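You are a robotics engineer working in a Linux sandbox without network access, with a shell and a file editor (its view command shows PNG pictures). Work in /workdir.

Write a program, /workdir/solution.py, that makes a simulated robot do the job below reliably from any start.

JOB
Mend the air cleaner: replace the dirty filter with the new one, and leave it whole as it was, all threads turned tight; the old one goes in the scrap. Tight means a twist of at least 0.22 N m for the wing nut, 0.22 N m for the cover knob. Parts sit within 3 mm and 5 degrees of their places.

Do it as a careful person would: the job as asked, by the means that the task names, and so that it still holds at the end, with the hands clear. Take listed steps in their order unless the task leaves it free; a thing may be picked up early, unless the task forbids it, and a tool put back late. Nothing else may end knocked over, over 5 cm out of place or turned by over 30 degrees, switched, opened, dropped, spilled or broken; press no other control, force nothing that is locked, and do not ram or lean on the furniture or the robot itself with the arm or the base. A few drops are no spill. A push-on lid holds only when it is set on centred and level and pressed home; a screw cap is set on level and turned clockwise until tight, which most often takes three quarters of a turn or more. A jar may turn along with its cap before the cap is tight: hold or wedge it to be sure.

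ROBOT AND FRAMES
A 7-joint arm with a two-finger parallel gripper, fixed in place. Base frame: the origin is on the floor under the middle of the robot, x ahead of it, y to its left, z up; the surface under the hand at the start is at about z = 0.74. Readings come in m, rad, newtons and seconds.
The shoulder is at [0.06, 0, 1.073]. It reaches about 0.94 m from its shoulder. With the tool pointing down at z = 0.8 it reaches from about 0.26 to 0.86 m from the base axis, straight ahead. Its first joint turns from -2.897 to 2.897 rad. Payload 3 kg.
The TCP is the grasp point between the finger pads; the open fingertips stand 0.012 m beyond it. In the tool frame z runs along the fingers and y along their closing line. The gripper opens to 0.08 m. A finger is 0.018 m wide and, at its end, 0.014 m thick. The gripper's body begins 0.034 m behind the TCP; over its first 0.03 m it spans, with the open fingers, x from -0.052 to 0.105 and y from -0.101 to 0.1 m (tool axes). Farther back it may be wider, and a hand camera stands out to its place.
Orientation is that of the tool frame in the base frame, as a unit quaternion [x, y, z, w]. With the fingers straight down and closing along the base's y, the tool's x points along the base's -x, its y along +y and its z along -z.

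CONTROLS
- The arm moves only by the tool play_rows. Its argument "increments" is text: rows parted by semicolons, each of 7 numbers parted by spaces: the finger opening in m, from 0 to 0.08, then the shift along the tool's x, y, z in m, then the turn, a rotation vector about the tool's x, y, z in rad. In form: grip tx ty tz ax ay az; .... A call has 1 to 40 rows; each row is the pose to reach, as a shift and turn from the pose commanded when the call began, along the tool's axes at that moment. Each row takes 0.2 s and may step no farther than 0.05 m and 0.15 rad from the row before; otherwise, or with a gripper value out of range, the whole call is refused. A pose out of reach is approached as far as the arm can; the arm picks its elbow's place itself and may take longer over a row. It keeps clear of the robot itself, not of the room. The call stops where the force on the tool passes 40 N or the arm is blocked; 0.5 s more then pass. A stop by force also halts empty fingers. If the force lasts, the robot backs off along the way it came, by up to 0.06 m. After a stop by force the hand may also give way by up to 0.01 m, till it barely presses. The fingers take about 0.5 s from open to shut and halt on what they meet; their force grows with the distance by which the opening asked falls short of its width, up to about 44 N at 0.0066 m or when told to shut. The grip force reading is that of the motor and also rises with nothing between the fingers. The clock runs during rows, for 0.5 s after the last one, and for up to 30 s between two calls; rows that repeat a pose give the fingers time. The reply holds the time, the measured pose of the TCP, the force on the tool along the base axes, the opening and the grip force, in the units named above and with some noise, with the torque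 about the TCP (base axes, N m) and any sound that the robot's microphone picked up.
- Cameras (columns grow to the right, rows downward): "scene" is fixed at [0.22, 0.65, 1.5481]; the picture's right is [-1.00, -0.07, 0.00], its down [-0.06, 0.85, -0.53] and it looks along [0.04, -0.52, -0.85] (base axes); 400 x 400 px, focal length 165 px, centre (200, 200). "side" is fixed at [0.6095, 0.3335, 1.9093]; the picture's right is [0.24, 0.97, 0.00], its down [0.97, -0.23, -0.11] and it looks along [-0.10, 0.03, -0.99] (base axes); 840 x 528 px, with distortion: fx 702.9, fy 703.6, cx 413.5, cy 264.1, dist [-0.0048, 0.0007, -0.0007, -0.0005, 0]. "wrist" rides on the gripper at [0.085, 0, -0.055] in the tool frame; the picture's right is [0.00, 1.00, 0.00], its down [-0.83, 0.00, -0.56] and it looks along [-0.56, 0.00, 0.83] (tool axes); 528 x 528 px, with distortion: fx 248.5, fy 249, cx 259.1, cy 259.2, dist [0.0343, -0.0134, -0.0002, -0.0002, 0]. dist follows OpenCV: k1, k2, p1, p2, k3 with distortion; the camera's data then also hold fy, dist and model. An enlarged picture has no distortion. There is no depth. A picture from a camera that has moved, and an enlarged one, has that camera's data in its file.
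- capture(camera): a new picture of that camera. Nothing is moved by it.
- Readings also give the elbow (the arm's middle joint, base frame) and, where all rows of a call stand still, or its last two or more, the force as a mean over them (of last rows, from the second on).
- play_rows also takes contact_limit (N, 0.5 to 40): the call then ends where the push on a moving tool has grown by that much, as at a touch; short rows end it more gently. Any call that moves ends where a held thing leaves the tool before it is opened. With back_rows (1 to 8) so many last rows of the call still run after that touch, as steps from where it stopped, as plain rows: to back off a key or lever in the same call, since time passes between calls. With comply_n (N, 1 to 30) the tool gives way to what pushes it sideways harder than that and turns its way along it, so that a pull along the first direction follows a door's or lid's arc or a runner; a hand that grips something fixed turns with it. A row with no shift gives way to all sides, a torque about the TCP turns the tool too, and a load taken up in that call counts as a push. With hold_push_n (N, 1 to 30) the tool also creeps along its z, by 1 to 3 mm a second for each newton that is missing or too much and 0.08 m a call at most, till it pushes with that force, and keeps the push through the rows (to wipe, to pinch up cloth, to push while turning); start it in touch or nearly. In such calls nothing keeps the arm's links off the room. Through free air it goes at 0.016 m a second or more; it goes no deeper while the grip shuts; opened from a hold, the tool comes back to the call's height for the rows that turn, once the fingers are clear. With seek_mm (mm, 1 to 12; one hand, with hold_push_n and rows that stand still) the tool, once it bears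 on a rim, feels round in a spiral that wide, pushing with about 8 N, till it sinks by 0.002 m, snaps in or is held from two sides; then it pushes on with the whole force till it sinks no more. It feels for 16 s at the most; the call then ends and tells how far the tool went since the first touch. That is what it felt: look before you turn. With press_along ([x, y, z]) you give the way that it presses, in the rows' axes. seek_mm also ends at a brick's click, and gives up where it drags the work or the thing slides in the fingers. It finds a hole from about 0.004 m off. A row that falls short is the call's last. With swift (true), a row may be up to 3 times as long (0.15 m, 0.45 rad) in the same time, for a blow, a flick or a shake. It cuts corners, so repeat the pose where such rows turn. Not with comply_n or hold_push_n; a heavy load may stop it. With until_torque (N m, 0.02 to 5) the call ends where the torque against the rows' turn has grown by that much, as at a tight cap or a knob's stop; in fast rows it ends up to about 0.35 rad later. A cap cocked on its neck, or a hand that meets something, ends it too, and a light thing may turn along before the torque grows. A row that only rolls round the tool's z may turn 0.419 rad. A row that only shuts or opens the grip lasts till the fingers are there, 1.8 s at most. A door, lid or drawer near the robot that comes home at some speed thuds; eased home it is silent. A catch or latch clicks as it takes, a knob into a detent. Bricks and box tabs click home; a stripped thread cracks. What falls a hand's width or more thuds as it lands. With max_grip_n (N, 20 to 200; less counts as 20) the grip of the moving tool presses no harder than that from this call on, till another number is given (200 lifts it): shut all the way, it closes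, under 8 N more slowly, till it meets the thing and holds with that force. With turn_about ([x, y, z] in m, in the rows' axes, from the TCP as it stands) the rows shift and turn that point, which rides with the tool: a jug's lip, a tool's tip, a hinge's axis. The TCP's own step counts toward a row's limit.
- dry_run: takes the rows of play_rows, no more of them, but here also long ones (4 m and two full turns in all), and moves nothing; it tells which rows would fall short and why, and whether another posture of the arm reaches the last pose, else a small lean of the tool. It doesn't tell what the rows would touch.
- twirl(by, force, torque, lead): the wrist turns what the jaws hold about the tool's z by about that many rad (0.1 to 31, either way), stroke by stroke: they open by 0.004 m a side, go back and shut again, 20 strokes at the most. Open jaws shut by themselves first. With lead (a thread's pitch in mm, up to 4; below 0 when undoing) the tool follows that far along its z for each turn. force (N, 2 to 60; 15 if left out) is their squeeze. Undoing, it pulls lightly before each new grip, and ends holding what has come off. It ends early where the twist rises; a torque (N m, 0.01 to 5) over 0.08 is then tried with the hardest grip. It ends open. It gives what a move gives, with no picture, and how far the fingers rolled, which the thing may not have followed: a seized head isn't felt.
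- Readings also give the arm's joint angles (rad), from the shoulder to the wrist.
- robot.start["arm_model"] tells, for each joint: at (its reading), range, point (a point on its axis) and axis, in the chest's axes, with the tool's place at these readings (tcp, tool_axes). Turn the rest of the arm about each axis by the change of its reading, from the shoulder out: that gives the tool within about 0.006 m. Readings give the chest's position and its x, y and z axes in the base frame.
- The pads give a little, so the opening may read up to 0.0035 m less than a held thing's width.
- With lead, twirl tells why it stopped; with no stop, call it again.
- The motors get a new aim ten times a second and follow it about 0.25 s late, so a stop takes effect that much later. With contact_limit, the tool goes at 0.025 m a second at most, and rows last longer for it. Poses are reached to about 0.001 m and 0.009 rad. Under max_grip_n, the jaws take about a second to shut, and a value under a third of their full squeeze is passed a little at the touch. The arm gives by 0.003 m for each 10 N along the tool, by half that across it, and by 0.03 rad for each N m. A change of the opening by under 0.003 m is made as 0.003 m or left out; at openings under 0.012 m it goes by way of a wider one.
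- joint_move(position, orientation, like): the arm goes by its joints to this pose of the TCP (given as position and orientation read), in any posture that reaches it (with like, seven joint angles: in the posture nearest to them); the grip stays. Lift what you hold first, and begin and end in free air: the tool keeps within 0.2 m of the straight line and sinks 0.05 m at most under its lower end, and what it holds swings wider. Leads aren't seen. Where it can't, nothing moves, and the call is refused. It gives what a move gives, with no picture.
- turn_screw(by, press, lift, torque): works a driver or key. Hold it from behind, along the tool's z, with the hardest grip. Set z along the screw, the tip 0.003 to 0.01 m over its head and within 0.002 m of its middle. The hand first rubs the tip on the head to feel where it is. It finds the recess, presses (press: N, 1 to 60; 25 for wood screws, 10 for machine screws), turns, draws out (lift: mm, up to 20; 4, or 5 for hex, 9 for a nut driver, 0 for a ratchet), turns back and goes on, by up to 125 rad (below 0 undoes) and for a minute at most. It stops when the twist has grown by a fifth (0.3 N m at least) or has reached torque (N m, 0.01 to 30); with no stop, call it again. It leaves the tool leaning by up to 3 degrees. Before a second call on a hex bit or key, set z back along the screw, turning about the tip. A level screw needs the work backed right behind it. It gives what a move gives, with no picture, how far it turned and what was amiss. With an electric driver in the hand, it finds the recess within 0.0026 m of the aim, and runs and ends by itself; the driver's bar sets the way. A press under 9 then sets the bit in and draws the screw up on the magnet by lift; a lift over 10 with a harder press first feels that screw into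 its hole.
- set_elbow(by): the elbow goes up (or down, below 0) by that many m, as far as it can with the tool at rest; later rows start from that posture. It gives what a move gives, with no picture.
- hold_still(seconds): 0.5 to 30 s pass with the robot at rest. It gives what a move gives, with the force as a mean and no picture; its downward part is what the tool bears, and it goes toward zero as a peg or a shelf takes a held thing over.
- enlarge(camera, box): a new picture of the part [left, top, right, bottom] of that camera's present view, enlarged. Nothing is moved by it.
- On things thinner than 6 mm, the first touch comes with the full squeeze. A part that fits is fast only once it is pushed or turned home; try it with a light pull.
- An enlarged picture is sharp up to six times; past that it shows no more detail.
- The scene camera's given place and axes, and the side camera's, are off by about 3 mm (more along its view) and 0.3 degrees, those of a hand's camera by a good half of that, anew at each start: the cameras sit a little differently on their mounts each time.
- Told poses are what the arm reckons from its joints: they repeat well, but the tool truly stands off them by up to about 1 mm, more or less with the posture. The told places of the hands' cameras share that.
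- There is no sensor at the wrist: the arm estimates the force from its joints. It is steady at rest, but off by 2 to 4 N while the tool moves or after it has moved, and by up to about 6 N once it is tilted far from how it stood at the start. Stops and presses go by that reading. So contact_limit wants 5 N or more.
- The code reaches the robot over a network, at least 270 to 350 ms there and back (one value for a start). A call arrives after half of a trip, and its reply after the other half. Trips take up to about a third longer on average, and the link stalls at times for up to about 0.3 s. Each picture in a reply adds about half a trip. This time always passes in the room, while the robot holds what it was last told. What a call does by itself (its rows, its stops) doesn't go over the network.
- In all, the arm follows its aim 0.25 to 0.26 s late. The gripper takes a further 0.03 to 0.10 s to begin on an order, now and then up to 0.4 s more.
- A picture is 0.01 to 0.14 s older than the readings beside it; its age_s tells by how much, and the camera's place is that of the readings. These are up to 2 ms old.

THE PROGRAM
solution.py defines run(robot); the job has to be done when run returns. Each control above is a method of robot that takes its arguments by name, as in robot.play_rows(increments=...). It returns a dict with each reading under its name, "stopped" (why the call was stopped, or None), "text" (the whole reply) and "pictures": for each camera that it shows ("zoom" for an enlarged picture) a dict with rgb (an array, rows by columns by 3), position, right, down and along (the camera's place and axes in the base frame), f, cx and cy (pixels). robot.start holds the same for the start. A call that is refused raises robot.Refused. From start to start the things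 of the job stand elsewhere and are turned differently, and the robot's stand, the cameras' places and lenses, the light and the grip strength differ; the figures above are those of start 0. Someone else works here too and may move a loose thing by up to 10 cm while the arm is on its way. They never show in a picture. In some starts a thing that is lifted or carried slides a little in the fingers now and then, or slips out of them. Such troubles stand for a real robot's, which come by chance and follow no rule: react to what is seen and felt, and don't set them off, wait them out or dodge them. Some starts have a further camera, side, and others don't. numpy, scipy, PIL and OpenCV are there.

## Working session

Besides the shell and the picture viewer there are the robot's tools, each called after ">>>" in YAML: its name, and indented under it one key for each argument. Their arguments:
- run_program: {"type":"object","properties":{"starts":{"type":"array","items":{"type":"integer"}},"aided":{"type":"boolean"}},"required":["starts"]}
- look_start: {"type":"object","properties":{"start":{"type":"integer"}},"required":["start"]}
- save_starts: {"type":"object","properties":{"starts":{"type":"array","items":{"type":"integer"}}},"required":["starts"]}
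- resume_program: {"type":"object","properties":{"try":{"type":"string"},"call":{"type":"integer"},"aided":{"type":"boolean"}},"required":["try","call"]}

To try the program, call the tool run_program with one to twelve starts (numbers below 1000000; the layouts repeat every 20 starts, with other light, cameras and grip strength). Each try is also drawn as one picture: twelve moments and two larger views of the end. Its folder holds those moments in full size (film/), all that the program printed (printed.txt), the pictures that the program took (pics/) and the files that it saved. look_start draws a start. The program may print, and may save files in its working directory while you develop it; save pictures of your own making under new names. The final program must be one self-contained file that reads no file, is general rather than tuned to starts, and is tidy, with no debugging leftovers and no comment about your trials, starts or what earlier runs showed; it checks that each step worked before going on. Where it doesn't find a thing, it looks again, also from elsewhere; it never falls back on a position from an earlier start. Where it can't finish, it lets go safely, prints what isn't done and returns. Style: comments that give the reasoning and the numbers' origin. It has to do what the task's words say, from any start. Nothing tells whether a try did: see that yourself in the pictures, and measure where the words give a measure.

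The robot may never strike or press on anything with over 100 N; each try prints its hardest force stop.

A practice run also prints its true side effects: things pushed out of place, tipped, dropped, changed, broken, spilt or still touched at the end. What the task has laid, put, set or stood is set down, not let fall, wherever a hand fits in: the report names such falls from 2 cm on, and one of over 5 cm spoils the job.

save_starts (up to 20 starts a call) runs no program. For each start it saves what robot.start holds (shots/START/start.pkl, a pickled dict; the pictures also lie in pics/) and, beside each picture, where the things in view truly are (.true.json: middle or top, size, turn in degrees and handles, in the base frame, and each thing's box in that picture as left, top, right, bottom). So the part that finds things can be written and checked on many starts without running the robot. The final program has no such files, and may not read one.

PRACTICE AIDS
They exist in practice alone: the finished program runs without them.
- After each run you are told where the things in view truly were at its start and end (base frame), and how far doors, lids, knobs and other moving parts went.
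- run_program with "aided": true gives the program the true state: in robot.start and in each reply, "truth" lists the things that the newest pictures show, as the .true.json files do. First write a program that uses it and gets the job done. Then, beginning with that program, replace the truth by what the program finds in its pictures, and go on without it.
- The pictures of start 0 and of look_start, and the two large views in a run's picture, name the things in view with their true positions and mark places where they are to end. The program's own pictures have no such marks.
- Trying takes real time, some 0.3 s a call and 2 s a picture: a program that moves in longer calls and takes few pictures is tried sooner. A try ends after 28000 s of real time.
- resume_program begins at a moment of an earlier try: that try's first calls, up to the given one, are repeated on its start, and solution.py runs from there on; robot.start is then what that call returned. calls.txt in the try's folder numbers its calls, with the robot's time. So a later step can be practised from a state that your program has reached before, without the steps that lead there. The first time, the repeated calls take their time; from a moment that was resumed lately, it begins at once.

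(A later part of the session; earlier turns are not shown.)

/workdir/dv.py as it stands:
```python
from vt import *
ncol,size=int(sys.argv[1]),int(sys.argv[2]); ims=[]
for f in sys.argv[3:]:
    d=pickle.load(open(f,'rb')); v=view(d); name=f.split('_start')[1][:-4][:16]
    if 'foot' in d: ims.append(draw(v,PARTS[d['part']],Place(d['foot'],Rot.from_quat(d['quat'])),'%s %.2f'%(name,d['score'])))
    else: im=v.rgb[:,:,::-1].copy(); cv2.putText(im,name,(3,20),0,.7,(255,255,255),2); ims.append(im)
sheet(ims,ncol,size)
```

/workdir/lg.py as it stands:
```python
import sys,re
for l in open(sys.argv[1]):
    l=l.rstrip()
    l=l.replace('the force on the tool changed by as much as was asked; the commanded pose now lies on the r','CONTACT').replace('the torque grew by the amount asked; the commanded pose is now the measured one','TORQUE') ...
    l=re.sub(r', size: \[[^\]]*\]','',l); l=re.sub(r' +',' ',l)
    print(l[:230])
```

>>> run_program:
  starts: [40,44,45,46,48,49]

```text
start 40: the program ran to its end; ended at 832 s after 386 calls; force stops 0; side effects: none; picture: runs/028_start40/film.png
truly, at the start (base frame, m): filter middle [0.489, 0.136, 0.756], turned -50.0 degrees; filter cover middle [0.575, 0.2, 0.817], turned -90.0 degrees; cover knob middle [0.575, 0.2, 0.862], turned -90.0 degrees; scrap top [0.575, -0.025, 0.744], turned -90.0 degrees; scrap tray middle [0.575, -0.025, 0.755], turned -90.0 degrees
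truly, at the end (base frame, m): filter middle [0.576, 0.201, 0.8], turned -48.0 degrees; filter cover middle [0.575, 0.2, 0.817], turned -90.0 degrees; cover knob middle [0.575, 0.2, 0.862], turned -82.0 degrees; dirty filter middle [0.562, -0.024, 0.76], turned -90.0 degrees; scrap top [0.575, -0.025, 0.744], turned -90.0 degrees; scrap tray middle [0.575, -0.025, 0.755], turned -90.0 degrees
15 g 0.0345 30.8  
    798.2 [0.5747 0.2    0.8718] [179.2   0.1  -0. ]  -> [0.5751, 0.2004, 0.8718] F [0.1, 1.8, 0.7] Tz 0.06 g 0.0456 0.0  
    799.2 [0.5747 0.2003 0.8712] [179.2   0.    0. ]  -> [0.5751, 0.2002, 0.8709] F [0.2, 2.1, 0.9] Tz 0.08 g 0.0456 0.1  
    802.5 [0.5749 0.2002 0.8711] [-20.7  -0.1   0. ] {'until_torque': 0.5, 'max_grip_n': 200} -> [0.5742, 0.2004, 0.8705] F [-4.8, 1.1, 0.7] Tz -0.05 g 0.0348 31.0  
    805.7 [0.5749 0.2002 0.8711] [179.2  -0.1   0. ]  -> [0.5746, 0.2, 0.8714] F [-1.3, 1.1, 1.6] Tz -0.01 g 0.0456 0.1  
    806.8 [0.5747 0.2003 0.871 ] [179.2   0.    0. ]  -> [0.5745, 0.2, 0.8714] F [-1.1, 1.3, 1.8] Tz -0.04 g 0.0456 0.1  
    810.0 [0.5746 0.2002 0.8712] [-20.8  -0.1   0.1] {'until_torque': 0.5, 'max_grip_n': 200} -> [0.5748, 0.2, 0.8709] F [-0.5, 1.9, 1.9] Tz -0.17 g 0.0348 30.8  
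    813.2 [0.5746 0.2002 0.8712] [179.2  -0.1   0.1]  -> [0.5749, 0.2005, 0.8712] F [-2.5, -0.3, 1.2] Tz -0.05 g 0.0459 0.0  
    814.3 [0.5747 0.2003 0.871 ] [179.2   0.    0. ]  -> [0.5748, 0.2005, 0.8712] F [-2.9, 0.0, 1.1] Tz 0.01 g 0.0459 0.1  
    817.6 [0.5747 0.2004 0.8711] [-20.8  -0.1   0. ] {'until_torque': 0.5, 'max_grip_n': 200} -> [0.5749, 0.2001, 0.8707] F [-1.3, 1.4, -0.7] Tz -0.52 g 0.0348 30.2 stopped in row 11: the torque grew by the amount asked; the commanded pose is now the measured one 
    818.8 [0.5749 0.2001 0.8707] [3.  0.1 0.1]  -> [0.5749, 0.2001, 0.8707] F [-1.2, -0.3, -0.1] Tz 0.08 g 0.0456 0.0  
    820.1 [0.5749 0.2001 0.8707] [3.  0.1 0.1]  -> [0.5749, 0.2001, 0.8707] F [-2.0, -0.4, 0.6] Tz -0.11 g 0.0348 30.8  
    821.3 [0.5749 0.2001 0.8707] [-4.   0.1  0.1]  -> [0.575, 0.2001, 0.8707] F [-0.6, -2.7, 0.8] Tz 0.7 g 0.0348 31.4  
    822.6 [0.5749 0.2001 0.8707] [-11.    0.1   0.1]  -> [0.5748, 0.2001, 0.8706] F [-2.3, -0.5, -0.1] Tz 0.59 g 0.0348 30.8  
TWIST True [-0.11, 0.7, 0.59]
    823.8 [0.5749 0.2001 0.8707] [-11.    0.1   0.1]  -> [0.5748, 0.2001, 0.8706] F [-0.5, -0.6, -0.7] Tz -0.09 g 0.0537 0.1  
    825.0 [0.5749 0.2001 0.9157] [-11.    0.1   0.1]  -> [0.5746, 0.2, 0.9154] F [-0.5, 1.6, 0.0] Tz -0.16 g 0.0537 0.0  
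FIT 68 cover knob 4 score 0.82 [0.5748 0.2003 0.8495] tilt 0.5 
STEP find dirty filter 825.0
    829.7 [0.3451 0.2135 1.02  ] [-3.3  0.   0. ]  -> [0.345, 0.2106, 1.0194] F [-1.4, 0.6, 0.7] Tz -0.15 g 0.0795 0.1  
FIT 70 dirty filter 1 score 0.64 [ 0.5663 -0.0262  0.7397] tilt 0.1 
FIT 71 dirty filter 2 score 0.69 [ 0.5673 -0.0267  0.7397] tilt 0.6 
The air cleaner is mended.

start 44: the program ran to its end; ended at 841 s after 392 calls; force stops 0; side effects: none; picture: runs/028_start44/film.png
truly, at the start (base frame, m): filter middle [0.178, 0.528, 0.756], turned 149.0 degrees; filter cover middle [0.371, 0.513, 0.817], turned -45.0 degrees; cover knob middle [0.371, 0.513, 0.862], turned -45.0 degrees; scrap top [0.53, 0.354, 0.744], turned -45.0 degrees; scrap tray middle [0.53, 0.354, 0.755], turned -45.0 degrees
truly, at the end (base frame, m): filter middle [0.371, 0.512, 0.8], turned 134.0 degrees; filter cover middle [0.37, 0.513, 0.817], turned -44.0 degrees; cover knob middle [0.371, 0.513, 0.862], turned -65.0 degrees; dirty filter middle [0.527, 0.346, 0.76], turned -165.0 degrees; scrap top [0.53, 0.354, 0.744], turned -45.0 degrees; scrap tray middle [0.53, 0.354, 0.755], turned -45.0 degrees
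at its end (1 is at the shoulder); short by 0.006 m and 0.105
NOREACH [0.204 0.353 1.02 ] [44.  0.  0.]
DRY would fall short: row 20, 21, 22, 23, 24, 25, 26, 27, 28, 29, 30, 31, 32 (row 20: joint 2, 7 at its end (1 is at the shoulder); short by 0.006 m and 0
NOREACH [0.204 0.353 1.02 ] [44.  0.  0.]
DRY would fall short: row 17, 18, 19, 20, 21, 22, 23, 24, 25, 26, 27, 28, 29, 30 (row 17: joint 2, 7 at its end (1 is at the shoulder); short by 0.005 m a
NOREACH [0.365 0.258 1.02 ] [44.  0.  0.]
DRY would fall short: row 18, 19, 20, 21, 22, 23, 24, 25, 26, 27, 28, 29, 30, 31, 32 (row 18: joint 2, 7 at its end (1 is at the shoulder); short by 0.005
NOREACH [0.365 0.258 1.02 ] [44.  0.  0.]
DRY would fall short: row 20, 21, 22, 23, 24, 25, 26, 27, 28, 29, 30 (row 20: joint 2, 7 at its end (1 is at the shoulder); short by 0.009 m and 0.122 rad
NOREACH [0.116 0.518 1.02 ] [44.  0.  0.]
DRY would fall short: row 21, 22, 23, 24, 25, 26, 27, 28, 29, 30, 31, 32 (row 21: joint 2, 7 at its end (1 is at the shoulder); short by 0.009 m and 0.122
NOREACH [0.116 0.518 1.02 ] [44.  0.  0.]
DRY would fall short: row 9, 10, 11, 12, 13, 14, 15, 16, 17, 18, 19 (row 9: joint 7 at its end (1 is at the shoulder); short by 0.004 m and 0.209 rad; ano
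NOREACH [0.371 0.512 1.02 ] [194.   0.   0.]
DRY would fall short: row 9, 10, 11, 12, 13, 14, 15, 16, 17, 18, 19, 20 (row 9: joint 7 at its end (1 is at the shoulder); short by 0.001 m and 0.07 rad; 
NOREACH [0.371 0.512 1.02 ] [194.   0.   0.]
DRY would fall short: row 18, 19, 20, 21, 22, 23, 24, 25, 26, 27, 28, 29, 30 (row 18: joint 7 at its end (1 is at the shoulder); short by 0.004 m and 0.12
NOREACH [0.313 0.457 1.02 ] [44.  0.  0.]
DRY would fall short: row 19, 20, 21, 22, 23, 24, 25, 26, 27, 28, 29, 30, 31, 32 (row 19: joint 7 at its end (1 is at the shoulder); short by 0.004 m and 
NOREACH [0.313 0.457 1.02 ] [44.  0.  0.]
DRY would fall short: row 10, 11, 12, 13, 14, 15, 16, 17, 18, 19, 20 (row 10: joint 2, 7 at its end (1 is at the shoulder); short by 0.011 m and 0.332 rad
NOREACH [0.368 0.371 1.02 ] [134.   0.   0.]
DRY would fall short: row 10, 11, 12, 13, 14, 15, 16, 17, 18, 19, 20 (row 10: joint 2, 7 at its end (1 is at the shoulder); short by 0.006 m and 0.175 rad
NOREACH [0.368 0.371 1.02 ] [134.   0.   0.]
    839.5 [0.2293 0.5154 1.02  ] [-36.3   0.    0. ]  -> [0.2294, 0.514, 1.0208] F [1.3, -0.5, 1.0] Tz -0.23 g 0.0797 0.0  
FIT 66 dirty filter 1 score 0.78 [0.5322 0.3419 0.7391] tilt 0.8 
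The air cleaner is mended.

start 45: the program ran to its end; ended at 828 s after 373 calls; force stops 0; side effects: none; picture: runs/028_start45/film.png
truly, at the start (base frame, m): filter middle [0.207, 0.537, 0.756], turned -63.0 degrees; filter cover middle [0.407, 0.548, 0.817], turned -45.0 degrees; cover knob middle [0.407, 0.548, 0.862], turned -45.0 degrees; scrap top [0.566, 0.389, 0.744], turned -45.0 degrees
truly, at the end (base frame, m): filter middle [0.406, 0.547, 0.8], turned -62.0 degrees; filter cover middle [0.406, 0.549, 0.817], turned -3.0 degrees; cover knob middle [0.407, 0.548, 0.862], turned -51.0 degrees; dirty filter middle [0.564, 0.39, 0.76], turned -165.0 degrees; scrap top [0.566, 0.389, 0.744], turned -45.0 degrees; scrap tray middle [0.566, 0.389, 0.755], turned -45.0 degrees
] [213.4   0.1  -0.1]  -> [0.406, 0.547, 0.872] F [-0.5, 0.7, -2.3] Tz 0.02 g 0.0464 0.2  
    793.1 [0.4062 0.5472 0.8714] [213.4   0.    0. ]  -> [0.4065, 0.5469, 0.8719] F [-0.4, 0.0, -2.2] Tz 0.03 g 0.0464 0.0  
    796.8 [0.4063 0.5471 0.8716] [13.4  0.1  0.1] {'until_torque': 0.5, 'max_grip_n': 200} -> [0.4066, 0.5475, 0.8703] F [2.3, 2.8, -0.8] Tz 0.05 g 0.0346 38.5  
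    800.4 [0.4063 0.5471 0.8716] [213.4   0.1   0.1]  -> [0.4062, 0.5473, 0.8714] F [0.3, 0.2, -2.1] Tz -0.17 g 0.0455 0.0  
    801.5 [0.4062 0.5472 0.871 ] [213.4   0.    0. ]  -> [0.4063, 0.5474, 0.8703] F [-0.1, -0.3, -1.3] Tz -0.07 g 0.0455 0.1  
    806.4 [0.4062 0.5473 0.8707] [13.4  0.  -0.1] {'until_torque': 0.5, 'max_grip_n': 200} -> [0.4068, 0.5476, 0.8697] F [1.5, 0.8, -1.7] Tz 0.06 g 0.0346 38.9  
    809.5 [0.4062 0.5473 0.8707] [213.4   0.   -0.1]  -> [0.4062, 0.5481, 0.8712] F [0.7, 1.5, -2.1] Tz 0.21 g 0.0455 0.0  
    810.5 [0.4062 0.5472 0.871 ] [213.4   0.    0. ]  -> [0.406, 0.5476, 0.8711] F [0.9, 0.7, -2.6] Tz 0.28 g 0.0455 0.1  
    813.7 [0.4061 0.5474 0.871 ] [13.5 -0.  -0. ] {'until_torque': 0.5, 'max_grip_n': 200} -> [0.4062, 0.5472, 0.8704] F [-4.7, 0.1, -2.0] Tz 0.12 g 0.0347 38.4 stopped in row 11: the torque grew by the amount asked; the commanded pose is now the measured one 
    815.0 [0.4062 0.5472 0.8704] [44.7  0.  -0.3]  -> [0.4065, 0.5482, 0.8703] F [0.3, -0.2, -0.6] Tz 0.22 g 0.0457 0.1  
    816.3 [0.4062 0.5472 0.8704] [44.7  0.  -0.3]  -> [0.4068, 0.5477, 0.8703] F [-0.6, 1.7, -0.9] Tz 0.52 g 0.0347 38.8  
    817.5 [0.4062 0.5472 0.8704] [37.7  0.  -0.3]  -> [0.4069, 0.5478, 0.8702] F [3.1, 0.3, -2.3] Tz 0.56 g 0.0347 39.2  
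    818.7 [0.4062 0.5472 0.8704] [30.7  0.  -0.3]  -> [0.4069, 0.5477, 0.8702] F [0.4, -0.8, -1.9] Tz 1.05 g 0.0346 39.2  
    820.0 [0.4062 0.5472 0.8704] [23.7  0.  -0.3]  -> [0.4069, 0.5477, 0.8702] F [1.7, 1.0, -1.5] Tz 0.97 g 0.0346 39.1  
TWIST True [0.52, 0.56, 1.05, 0.97]
    821.2 [0.4062 0.5472 0.8704] [23.7  0.  -0.3]  -> [0.4067, 0.5478, 0.8702] F [-0.6, 1.6, -0.7] Tz 0.14 g 0.0536 0.1  
    822.5 [0.4062 0.5472 0.9154] [23.7  0.  -0.3]  -> [0.4064, 0.5477, 0.9149] F [0.0, 0.3, -1.4] Tz 0.22 g 0.0536 0.1  
FIT 61 cover knob 4 score 0.80 [0.4064 0.5473 0.8492] tilt 0.6 
STEP find dirty filter 822.5
    827.2 [0.2442 0.3839 1.02  ] [45.2  0.   0. ]  -> [0.2463, 0.3826, 1.0202] F [-0.5, -0.2, -2.4] Tz 0.16 g 0.0796 0.1  
FIT 63 dirty filter 1 score 0.77 [0.5691 0.3914 0.7398] tilt 0.3 
The air cleaner is mended.

start 46: the program ran to its end; ended at 805 s after 366 calls; force stops 0; side effects: none; picture: runs/028_start46/film.png
truly, at the start (base frame, m): filter middle [0.282, 0.734, 0.756], turned 54.0 degrees; filter cover middle [0.407, 0.619, 0.817], turned -45.0 degrees; cover knob middle [0.407, 0.619, 0.862], turned -45.0 degrees; scrap top [0.566, 0.46, 0.744], turned -45.0 degrees; scrap tray middle [0.566, 0.46, 0.755], turned -45.0 degrees
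truly, at the end (base frame, m): filter middle [0.406, 0.62, 0.8], turned 84.0 degrees; filter cover middle [0.406, 0.619, 0.817], turned -45.0 degrees; cover knob middle [0.407, 0.619, 0.862], turned -58.0 degrees; dirty filter middle [0.563, 0.462, 0.76], turned 125.0 degrees; scrap top [0.566, 0.46, 0.744], turned -45.0 degrees; scrap tray middle [0.566, 0.46, 0.755], turned -45.0 degrees
torque': 0.5, 'max_grip_n': 200} -> [0.4074, 0.619, 0.8717] F [0.4, 1.8, -1.0] Tz -0.05 g 0.0345 42.3  
    770.7 [0.407  0.619  0.8721] [216.7   0.    0.1]  -> [0.4064, 0.6191, 0.8719] F [-0.1, 0.6, -1.5] Tz 0.04 g 0.0455 0.1  
    771.7 [0.4071 0.6192 0.8715] [216.7   0.    0. ]  -> [0.4068, 0.6192, 0.8711] F [-0.4, 0.3, -1.0] Tz 0.05 g 0.0455 0.0  
    776.2 [0.407  0.6192 0.8714] [16.7  0.   0. ] {'until_torque': 0.5, 'max_grip_n': 200} -> [0.4073, 0.6193, 0.8705] F [0.0, 1.1, -2.3] Tz -0.01 g 0.0345 42.3  
    780.2 [0.407  0.6192 0.8714] [216.7   0.    0. ]  -> [0.4068, 0.6198, 0.8711] F [0.3, 0.4, 0.1] Tz 0.09 g 0.0455 0.0  
    781.3 [0.4071 0.6192 0.871 ] [216.7   0.    0. ]  -> [0.4068, 0.6197, 0.8711] F [0.4, 0.5, 0.0] Tz 0.09 g 0.0455 0.0  
    784.5 [0.407  0.6194 0.871 ] [16.7  0.1 -0. ] {'until_torque': 0.5, 'max_grip_n': 200} -> [0.4067, 0.6191, 0.8707] F [-0.9, -1.3, 0.2] Tz 0.03 g 0.0345 42.0  
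    787.7 [0.407  0.6194 0.871 ] [216.7   0.1  -0. ]  -> [0.4069, 0.6194, 0.8712] F [0.6, 1.0, -0.8] Tz 0.07 g 0.0464 0.0  
    788.8 [0.4071 0.6192 0.871 ] [216.7   0.    0. ]  -> [0.4071, 0.6195, 0.8713] F [1.3, 1.1, -1.3] Tz 0.03 g 0.0464 0.0  
    791.9 [0.4071 0.6193 0.8711] [16.7 -0.   0. ] {'until_torque': 0.5, 'max_grip_n': 200} -> [0.4073, 0.6191, 0.871] F [1.1, 0.9, -2.7] Tz -0.27 g 0.0345 41.6 stopped in row 11: the torque grew by the amount asked; the commanded pose is now the measured one 
    793.1 [0.4073 0.6191 0.871 ] [55.9 -0.  -0.3]  -> [0.4073, 0.6191, 0.871] F [0.2, 1.7, -2.2] Tz 0.18 g 0.0464 0.0  
    794.8 [0.4073 0.6191 0.871 ] [55.9 -0.  -0.3]  -> [0.4073, 0.6191, 0.8709] F [-0.1, 0.4, -1.5] Tz -0.21 g 0.0342 41.9  
    796.0 [0.4073 0.6191 0.871 ] [48.9 -0.  -0.3]  -> [0.4073, 0.6191, 0.8709] F [0.2, 2.2, -0.7] Tz 0.81 g 0.0342 42.0  
    797.3 [0.4073 0.6191 0.871 ] [41.9 -0.  -0.3]  -> [0.4072, 0.619, 0.8708] F [0.5, -0.2, 0.1] Tz 0.55 g 0.0342 42.3  
TWIST True [-0.21, 0.81, 0.55]
    798.5 [0.4073 0.6191 0.871 ] [41.9 -0.  -0.3]  -> [0.4072, 0.619, 0.8709] F [0.4, 0.8, -1.5] Tz 0.04 g 0.0542 0.1  
    799.7 [0.4073 0.6191 0.916 ] [41.9 -0.  -0.3]  -> [0.4066, 0.6191, 0.9156] F [1.0, 0.9, -1.9] Tz -0.05 g 0.0542 0.1  
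FIT 60 cover knob 4 score 0.77 [0.4071 0.619  0.8506] tilt 0.7 
STEP find dirty filter 799.7
    804.3 [0.2437 0.4574 1.02  ] [44.7  0.   0. ]  -> [0.2444, 0.4572, 1.0199] F [1.2, 0.6, -1.8] Tz -0.03 g 0.08 0.0  
FIT 62 dirty filter 1 score 0.75 [0.5683 0.4639 0.7399] tilt 0.6 
The air cleaner is mended.

start 48: the program ran to its end; ended at 828 s after 369 calls; force stops 0; side effects: none; picture: runs/028_start48/film.png
truly, at the start (base frame, m): filter middle [0.103, 0.669, 0.756], turned 79.0 degrees; filter cover middle [0.371, 0.583, 0.817], turned -45.0 degrees; cover knob middle [0.371, 0.583, 0.862], turned -45.0 degrees; scrap top [0.53, 0.424, 0.744], turned -45.0 degrees; scrap tray middle [0.53, 0.424, 0.755], turned -45.0 degrees
truly, at the end (base frame, m): filter middle [0.372, 0.583, 0.8], turned 110.0 degrees; filter cover middle [0.371, 0.583, 0.817], turned -40.0 degrees; cover knob middle [0.371, 0.583, 0.862], turned -61.0 degrees; dirty filter middle [0.525, 0.419, 0.76], turned -165.0 degrees; scrap top [0.53, 0.424, 0.744], turned -45.0 degrees; scrap tray middle [0.53, 0.424, 0.755], turned -45.0 degrees
217.5  -0.1   0. ]  -> [0.3718, 0.5825, 0.8718] F [-0.3, 0.9, 0.3] Tz -0.07 g 0.0459 0.1  
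    794.1 [0.3716 0.5827 0.8715] [217.5   0.    0. ]  -> [0.372, 0.5824, 0.8716] F [-0.4, 0.3, 0.7] Tz -0.05 g 0.0459 0.1  
    797.4 [0.3718 0.5826 0.8715] [17.5 -0.1  0. ] {'until_torque': 0.5, 'max_grip_n': 200} -> [0.372, 0.5835, 0.8709] F [0.5, 3.2, 0.7] Tz -0.18 g 0.0348 34.2  
    800.5 [0.3718 0.5826 0.8715] [217.5  -0.1   0. ]  -> [0.3715, 0.5831, 0.8712] F [0.0, -0.2, 0.2] Tz -0.08 g 0.0459 0.0  
    801.6 [0.3716 0.5827 0.871 ] [217.5   0.    0. ]  -> [0.3719, 0.5829, 0.8713] F [-0.1, -0.1, 0.9] Tz 0.02 g 0.0459 0.1  
    804.9 [0.3717 0.5828 0.8711] [17.5  0.   0.1] {'until_torque': 0.5, 'max_grip_n': 200} -> [0.372, 0.5837, 0.8706] F [-1.7, -0.1, -1.0] Tz 0.14 g 0.0348 34.0  
    808.2 [0.3717 0.5828 0.8711] [217.5   0.    0.1]  -> [0.3716, 0.5829, 0.8714] F [-0.2, -1.1, -0.6] Tz -0.23 g 0.0455 0.0  
    809.2 [0.3716 0.5827 0.871 ] [217.5   0.    0. ]  -> [0.3717, 0.5831, 0.8705] F [0.3, -0.4, -0.5] Tz -0.04 g 0.0455 0.1  
    812.4 [0.3717 0.5828 0.8708] [17.4  0.   0. ] {'until_torque': 0.5, 'max_grip_n': 200} -> [0.3714, 0.5834, 0.8702] F [2.0, 0.4, -0.3] Tz -0.01 g 0.0344 33.1 stopped in row 11: the torque grew by the amount asked; the commanded pose is now the measured one 
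    813.6 [0.3714 0.5834 0.8702] [57.6 -0.2  0.1]  -> [0.3715, 0.5833, 0.8702] F [0.2, 0.8, -0.5] Tz 0.04 g 0.0462 0.2  
    815.5 [0.3714 0.5834 0.8702] [57.6 -0.2  0.1]  -> [0.3714, 0.5834, 0.8701] F [-1.3, 1.5, -1.3] Tz -0.14 g 0.0344 34.0  
    816.8 [0.3714 0.5834 0.8702] [50.6 -0.2  0.1]  -> [0.3714, 0.5834, 0.8701] F [1.1, -1.3, 1.2] Tz 0.26 g 0.0344 34.2  
    818.0 [0.3714 0.5834 0.8702] [43.6 -0.2  0.1]  -> [0.3714, 0.5834, 0.87] F [0.1, -0.6, -0.1] Tz 0.69 g 0.0344 34.2  
    819.3 [0.3714 0.5834 0.8702] [36.6 -0.2  0.1]  -> [0.3714, 0.5834, 0.87] F [1.3, -1.4, -1.3] Tz 0.71 g 0.0344 34.5  
TWIST True [-0.14, 0.26, 0.69, 0.71]
    820.6 [0.3714 0.5834 0.8702] [36.6 -0.2  0.1]  -> [0.3717, 0.5831, 0.87] F [0.5, -0.2, -0.3] Tz -0.07 g 0.0536 0.0  
    821.9 [0.3714 0.5834 0.9152] [36.6 -0.2  0.1]  -> [0.3713, 0.5829, 0.9148] F [0.5, 0.0, -0.6] Tz -0.02 g 0.0536 0.0  
FIT 60 cover knob 4 score 0.82 [0.3713 0.5831 0.8505] tilt 1.2 
STEP find dirty filter 821.9
    826.7 [0.2037 0.4255 1.02  ] [43.1  0.   0. ]  -> [0.2047, 0.4242, 1.0201] F [0.8, 0.4, -1.4] Tz -0.08 g 0.0795 0.1  
FIT 62 dirty filter 1 score 0.73 [0.5292 0.4195 0.7403] tilt 0.4 
The air cleaner is mended.

start 49: the program ran to its end; ended at 211 s after 132 calls; force stops 0; side effects: none; picture: runs/028_start49/film.png
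truly, at the start (base frame, m): filter middle [0.277, 0.47, 0.756], turned 106.0 degrees; filter cover middle [0.442, 0.513, 0.817], turned -45.0 degrees; cover knob middle [0.442, 0.513, 0.862], turned -45.0 degrees; scrap top [0.601, 0.354, 0.744], turned -45.0 degrees
truly, at the end (base frame, m): filter middle [0.277, 0.47, 0.756], turned 106.0 degrees; filter cover middle [0.441, 0.514, 0.83], turned -46.0 degrees; cover knob middle [0.382, 0.336, 0.752], turned -151.0 degrees; scrap top [0.601, 0.354, 0.744], turned -45.0 degrees; scrap tray middle [0.601, 0.354, 0.755], turned -45.0 degrees
 tilt 0.5 
INHAND [-0.6  0.  59. ] [ 0.4 -0.3]
CHOSE [0.277 0.631 0.799] [0. 0. 0.] room 0.038
    192.5 [0.2774 0.6309 0.8192] [45.8  0.4  0. ]  -> [0.4426, 0.5127, 0.9259] F [-1.2, -0.5, -0.2] Tz 0.02 g 0.0 27.6  
filter cover: it slipped in the fingers
STEP recover filter cover 192.5
    193.9 [0.4425 0.5125 0.9259] [45.6 -0.  -0.1]  -> [0.4426, 0.5127, 0.9259] F [-1.2, -0.5, -0.2] Tz 0.02 g 0.074 0.1  
STEP find filter cover 193.9
    197.8 [0.2815 0.3481 1.02  ] [45.8  0.   0. ]  -> [0.2818, 0.3478, 1.02] F [-0.5, -0.6, 0.9] Tz -0.05 g 0.08 0.1  
FIT 21 filter cover 1 score 0.34 [0.4349 0.5082 0.7862] tilt 1.6 
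FIT 22 filter cover 2 score 0.00 [0.6165 0.316  0.7379] tilt 2.3 
FIT 22 filter cover 48 score 0.00 [0.5725 0.3071 0.7808] tilt 84.9 
FIT 22 filter cover 100 score 0.00 [0.5331 0.3134 0.8734] tilt 120.9 
FIT 23 filter cover 2 score 0.31 [0.7012 0.5386 0.8052] tilt 166.5 
FIT 23 filter cover 48 score 0.41 [0.6965 0.5197 0.7833] tilt 89.5 
FIT 23 filter cover 100 score 0.35 [0.6174 0.4914 0.8276] tilt 112.7 
FIT 24 filter cover 2 score 0.00 [0.4005 0.3346 0.8057] tilt 176.0 
FIT 24 filter cover 48 score 0.00 [0.4307 0.3427 0.7831] tilt 87.6 
FIT 24 filter cover 100 score 0.00 [0.4024 0.307  0.8237] tilt 123.8 
FIT 25 filter cover 2 score 0.33 [0.4913 0.5723 0.805 ] tilt 176.7 
FIT 25 filter cover 48 score 0.37 [0.5158 0.5499 0.796 ] tilt 122.0 
FIT 25 filter cover 100 score 0.42 [0.4338 0.5096 0.8192] tilt 90.4 
    206.4 [0.4453 0.2584 1.02  ] [45.8  0.   0. ]  -> [0.446, 0.2584, 1.0202] F [0.0, -0.7, 0.7] Tz -0.04 g 0.08 0.0  
FIT 27 filter cover 1 score 0.40 [0.4388 0.5064 0.7872] tilt 3.2 
FIT 28 filter cover 2 score 0.47 [0.4419 0.5442 0.8056] tilt 164.9 
FIT 28 filter cover 48 score 0.54 [0.4393 0.5209 0.79  ] tilt 98.2 
FIT 28 filter cover 100 score 0.51 [0.4544 0.4738 0.8365] tilt 112.4 
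FIT 29 filter cover 2 score 0.27 [0.6777 0.5863 0.7393] tilt 3.0 
FIT 29 filter cover 48 score 0.43 [0.6836 0.5423 0.7833] tilt 89.7 
FIT 29 filter cover 100 score 0.42 [0.6062 0.5148 0.822 ] tilt 88.7 
FIT 30 filter cover 2 score 0.00 [0.2898 0.4402 0.7418] tilt 1.8 
FIT 30 filter cover 48 score 0.00 [0.3191 0.4852 0.7837] tilt 89.1 
FIT 30 filter cover 100 score 0.00 [0.3436 0.4277 0.8325] tilt 117.4 
FIT 31 filter cover 2 score 0.00 [0.6208 0.331  0.7378] tilt 6.4 
FIT 31 filter cover 48 score 0.00 [0.5892 0.3275 0.7935] tilt 118.4 
FIT 31 filter cover 100 score 0.00 [0.5699 0.3109 0.8255] tilt 126.4 
STEP take_off filter cover 206.4
Not done: toppled
```

```bash
cd /workdir && python3 dv.py 3 420 runs/028_start49/d020* runs/028_start49/d021* runs/028_start49/d025* runs/028_start49/d026* runs/028_start49/d027* runs/028_start49/d028* && python3 lg.py runs/028_start44/printed.txt | grep -n -E "slipped|STEP|:" | grep -v DRY | head -40; for s in 40 44 45 46 48; do echo == $s; grep -E "^[a-z ]+: " runs/028_start$s/printed.txt; grep TWIST runs/028_start$s/printed.txt; done
```

```text
6:STEP find new filter 8.4
23:STEP take_off cover knob 35.6
27: 43.0 [0.3707 0.5122 0.871 ] [-25.9 0. 0. ] {cl: 5} -> [0.3713, 0.5123, 0.8714] F [0.2, -0.4, 0.3] Tz -0.17 g 0.0541 0.1
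28: 44.2 [0.3707 0.5122 0.871 ] [-25.9 0. 0. ] {mg: 200} -> [0.3715, 0.5126, 0.8717] F [3.1, 0.2, -0.2] Tz -0.19 g 0.0347 36.4
30: 49.2 [0.3707 0.5122 0.876 ] [214.1 0. 0. ] {cl: 5} -> [0.3709, 0.5128, 0.8722] F [0.4, -1.1, -0.7] Tz -0.26 g 0.0347 36.0 row 2: CONTACTo
34: 56.3 [0.3709 0.5123 0.8717] [-25.8 -0.1 -0. ] {mg: 200} -> [0.3712, 0.5128, 0.872] F [0.3, 0.4, 0.4] Tz -0.41 g 0.0347 35.8
36: 61.2 [0.3709 0.5123 0.8767] [214.2 -0.1 -0. ] {cl: 5} -> [0.371, 0.5129, 0.8727] F [0.7, -1.2, -0.6] Tz -0.25 g 0.0347 35.8 row 2: CONTACTo
40: 68.8 [0.3707 0.5123 0.8726] [-25.9 -0.1 0. ] {mg: 200} -> [0.3708, 0.5129, 0.8728] F [0.4, 2.7, 0.0] Tz -0.23 g 0.0347 36.3
42: 73.6 [0.3707 0.5123 0.8776] [214.1 -0.1 0. ] {cl: 5} -> [0.3713, 0.5131, 0.8737] F [3.4, 3.2, -0.6] Tz -0.4 g 0.0347 36.4 row 2: CONTACTo
46: 82.1 [0.3706 0.5125 0.873 ] [-25.9 -0.1 0.1] {mg: 200} -> [0.3708, 0.5131, 0.873] F [0.3, 2.3, -0.4] Tz -0.4 g 0.0347 35.8
48: 86.9 [0.3706 0.5125 0.878 ] [214.1 -0.1 0.1] {cl: 5} -> [0.3715, 0.5132, 0.874] F [3.9, 3.5, -0.1] Tz -0.37 g 0.0347 36.0 row 2: CONTACTo
52: 94.0 [0.3706 0.5121 0.8736] [-25.9 -0. -0. ] {mg: 200} -> [0.3712, 0.5127, 0.8733] F [2.1, 3.2, 1.0] Tz -0.07 g 0.0347 35.7
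54: 98.7 [0.3706 0.5121 0.8786] [214.1 -0. -0. ] {cl: 5} -> [0.3712, 0.5126, 0.8742] F [-0.6, 0.6, -1.1] Tz -0.27 g 0.0347 35.8 row 2: CONTACTo
58: 106.3 [0.3707 0.5121 0.8747] [-25.9 -0. -0. ] {mg: 200} -> [0.371, 0.5126, 0.8749] F [1.9, 3.1, -1.3] Tz -0.27 g 0.0347 36.4
60: 111.2 [0.3707 0.5121 0.8797] [214.1 -0. -0. ] {cl: 5} -> [0.3713, 0.5126, 0.8757] F [1.4, 1.0, -0.5] Tz -0.24 g 0.0347 36.2 row 2: CONTACTo
64: 118.3 [0.3706 0.5122 0.8749] [-25.9 -0.1 0.1] {mg: 200} -> [0.3708, 0.5126, 0.8746] F [1.5, 1.5, -0.3] Tz -0.13 g 0.0347 35.9
66: 123.1 [0.3706 0.5122 0.8799] [214.1 -0.1 0.1] {cl: 5} -> [0.3713, 0.5129, 0.8757] F [-0.2, 0.0, 0.1] Tz -0.31 g 0.0345 35.6 row 2: CONTACTo
70: 130.1 [0.3707 0.5122 0.8755] [-26. -0. 0.1] {mg: 200} -> [0.3712, 0.5127, 0.8754] F [0.8, 2.2, -0.2] Tz -0.24 g 0.0347 35.9
72: 135.1 [0.3707 0.5122 0.8805] [214. -0. 0.1] {cl: 5} -> [0.371, 0.5127, 0.8761] F [0.3, 0.9, -0.7] Tz -0.29 g 0.0347 36.2 row 2: CONTACTo
76: 142.7 [0.3707 0.5121 0.8763] [-25.9 0. -0.1] {mg: 200} -> [0.3708, 0.5128, 0.8765] F [-0.1, 2.3, -0.8] Tz -0.13 g 0.0347 35.3
78: 147.5 [0.3707 0.5121 0.8813] [214.1 0. -0.1] {cl: 5} -> [0.3713, 0.5129, 0.8771] F [-0.1, -0.8, -0.5] Tz -0.24 g 0.0347 35.9 row 2: CONTACTo
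82: 154.5 [0.371 0.5123 0.8765] [-25.8 0.1 -0. ] {mg: 200} -> [0.3717, 0.5127, 0.8765] F [3.2, -0.4, -0.2] Tz -0.2 g 0.0347 35.6
84: 159.2 [0.371 0.5123 0.8815] [214.2 0.1 -0. ] {cl: 5} -> [0.3708, 0.5122, 0.8818] F [-0.1, -1.3, -1.2] Tz -0.24 g 0.0347 36.1
91: 169.7 [0.2909 0.3514 0.7497] [199.2 0.1 0. ] {cl: 5} -> [0.2906, 0.351, 0.7608] F [-0.3, -1.0, -0.2] Tz -0.19 g 0.0347 35.6 row 7: CONTACTo
95:STEP take_off filter cover 172.4
101: 185.6 [0.371 0.5126 0.8422] [43.7 0. 0. ] {cl: 5} -> [0.3713, 0.513, 0.8419] F [0.0, -1.3, 1.0] Tz -0.09 g 0.0736 0.1
102: 187.4 [0.371 0.5126 0.8422] [43.7 0. 0. ] {mg: 200} -> [0.3715, 0.5131, 0.8427] F [-0.2, -0.4, 2.7] Tz -0.22 g 0.0525 36.3
109: 200.1 [0.155 0.6943 0.7872] [43.7 0.1 0. ] {cl: 5} -> [0.1547, 0.6941, 0.7987] F [0.1, -0.5, 1.2] Tz -0.17 g 0.0525 35.9 row 7: CONTACTo
113:STEP take_off wing nut 202.6
118: 213.2 [0.3707 0.5122 0.836 ] [43.7 0. 0. ] {cl: 5} -> [0.3707, 0.5127, 0.8367] F [0.0, -1.5, 0.2] Tz -0.25 g 0.0564 0.1
119: 215.8 [0.3705 0.5114 0.8366] [162.7 0. 8. ] {swift: True} -> [0.3693, 0.5114, 0.8369] F [1.2, -1.7, -0.2] Tz -0.11 g 0.0564 0.1
121: 221.8 [0.3706 0.5114 0.8372] [-7.3 0. -8. ] {swift: True} -> [0.3702, 0.5115, 0.8373] F [-0.5, -1.3, 0.2] Tz -0.37 g 0.0556 0.1
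123: 232.0 [0.3706 0.5114 0.8378] [-7.3 0. -8. ] {swift: True} -> [0.3706, 0.5107, 0.8382] F [0.1, -0.2, -0.4] Tz -0.38 g 0.0563 0.1
125: 242.4 [0.3706 0.5114 0.8384] [-7.3 0. -8. ] {swift: True} -> [0.3701, 0.5119, 0.8391] F [0.8, -1.0, -0.4] Tz -0.34 g 0.0561 0.0
127: 252.9 [0.3706 0.5114 0.8391] [-7.3 0. -8. ] {swift: True} -> [0.3698, 0.5109, 0.8396] F [0.4, -0.1, -0.4] Tz -0.22 g 0.0563 0.0
129: 263.3 [0.3706 0.5114 0.8397] [-7.3 0. -8. ] {swift: True} -> [0.3699, 0.5116, 0.8394] F [-1.0, 0.8, 0.3] Tz -0.19 g 0.0563 0.1
131: 273.6 [0.3706 0.5114 0.8403] [-7.3 0. -8. ] {swift: True} -> [0.3697, 0.5116, 0.8406] F [-0.6, -0.2, -0.2] Tz -0.4 g 0.0563 0.1
133: 284.0 [0.3706 0.5114 0.8409] [-7.3 0. -8. ] {swift: True} -> [0.3706, 0.5114, 0.8412] F [0.3, -0.3, -0.1] Tz -0.23 g 0.0559 0.0
135: 294.3 [0.3706 0.5114 0.8416] [-7.3 0. -8. ] {swift: True} -> [0.3706, 0.5115, 0.8416] F [-0.5, 0.1, -0.3] Tz -0.3 g 0.0559 0.1
137: 304.6 [0.3706 0.5114 0.8422] [-7.3 0. -8. ] {swift: True} -> [0.37, 0.5114, 0.8428] F [-0.3, 0.1, 0.5] Tz -0.57 g 0.0559 0.1
== 40
new filter: it is not where it was
TWIST True [-0.02, 0.57, 0.81]
TWIST True [-0.11, 0.7, 0.59]
== 44
TWIST True [-0.14, 0.45, 0.38]
TWIST False [-0.36, 0.46, 0.09, 0.48, 0.15, 0.1, 0.52, 0.22, 0.15]
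TWIST True [-0.1, 0.24, 0.11]
== 45
filter cover: it slipped in the fingers
TWIST True [0.14, 0.33, 0.54, 0.71, 0.78]
TWIST True [0.52, 0.56, 1.05, 0.97]
== 46
TWIST True [-0.03, 0.57, 1.04]
TWIST True [-0.21, 0.81, 0.55]
== 48
TWIST True [0.15, 0.39, 0.72, 0.88]
TWIST True [-0.14, 0.26, 0.69, 0.71]
```

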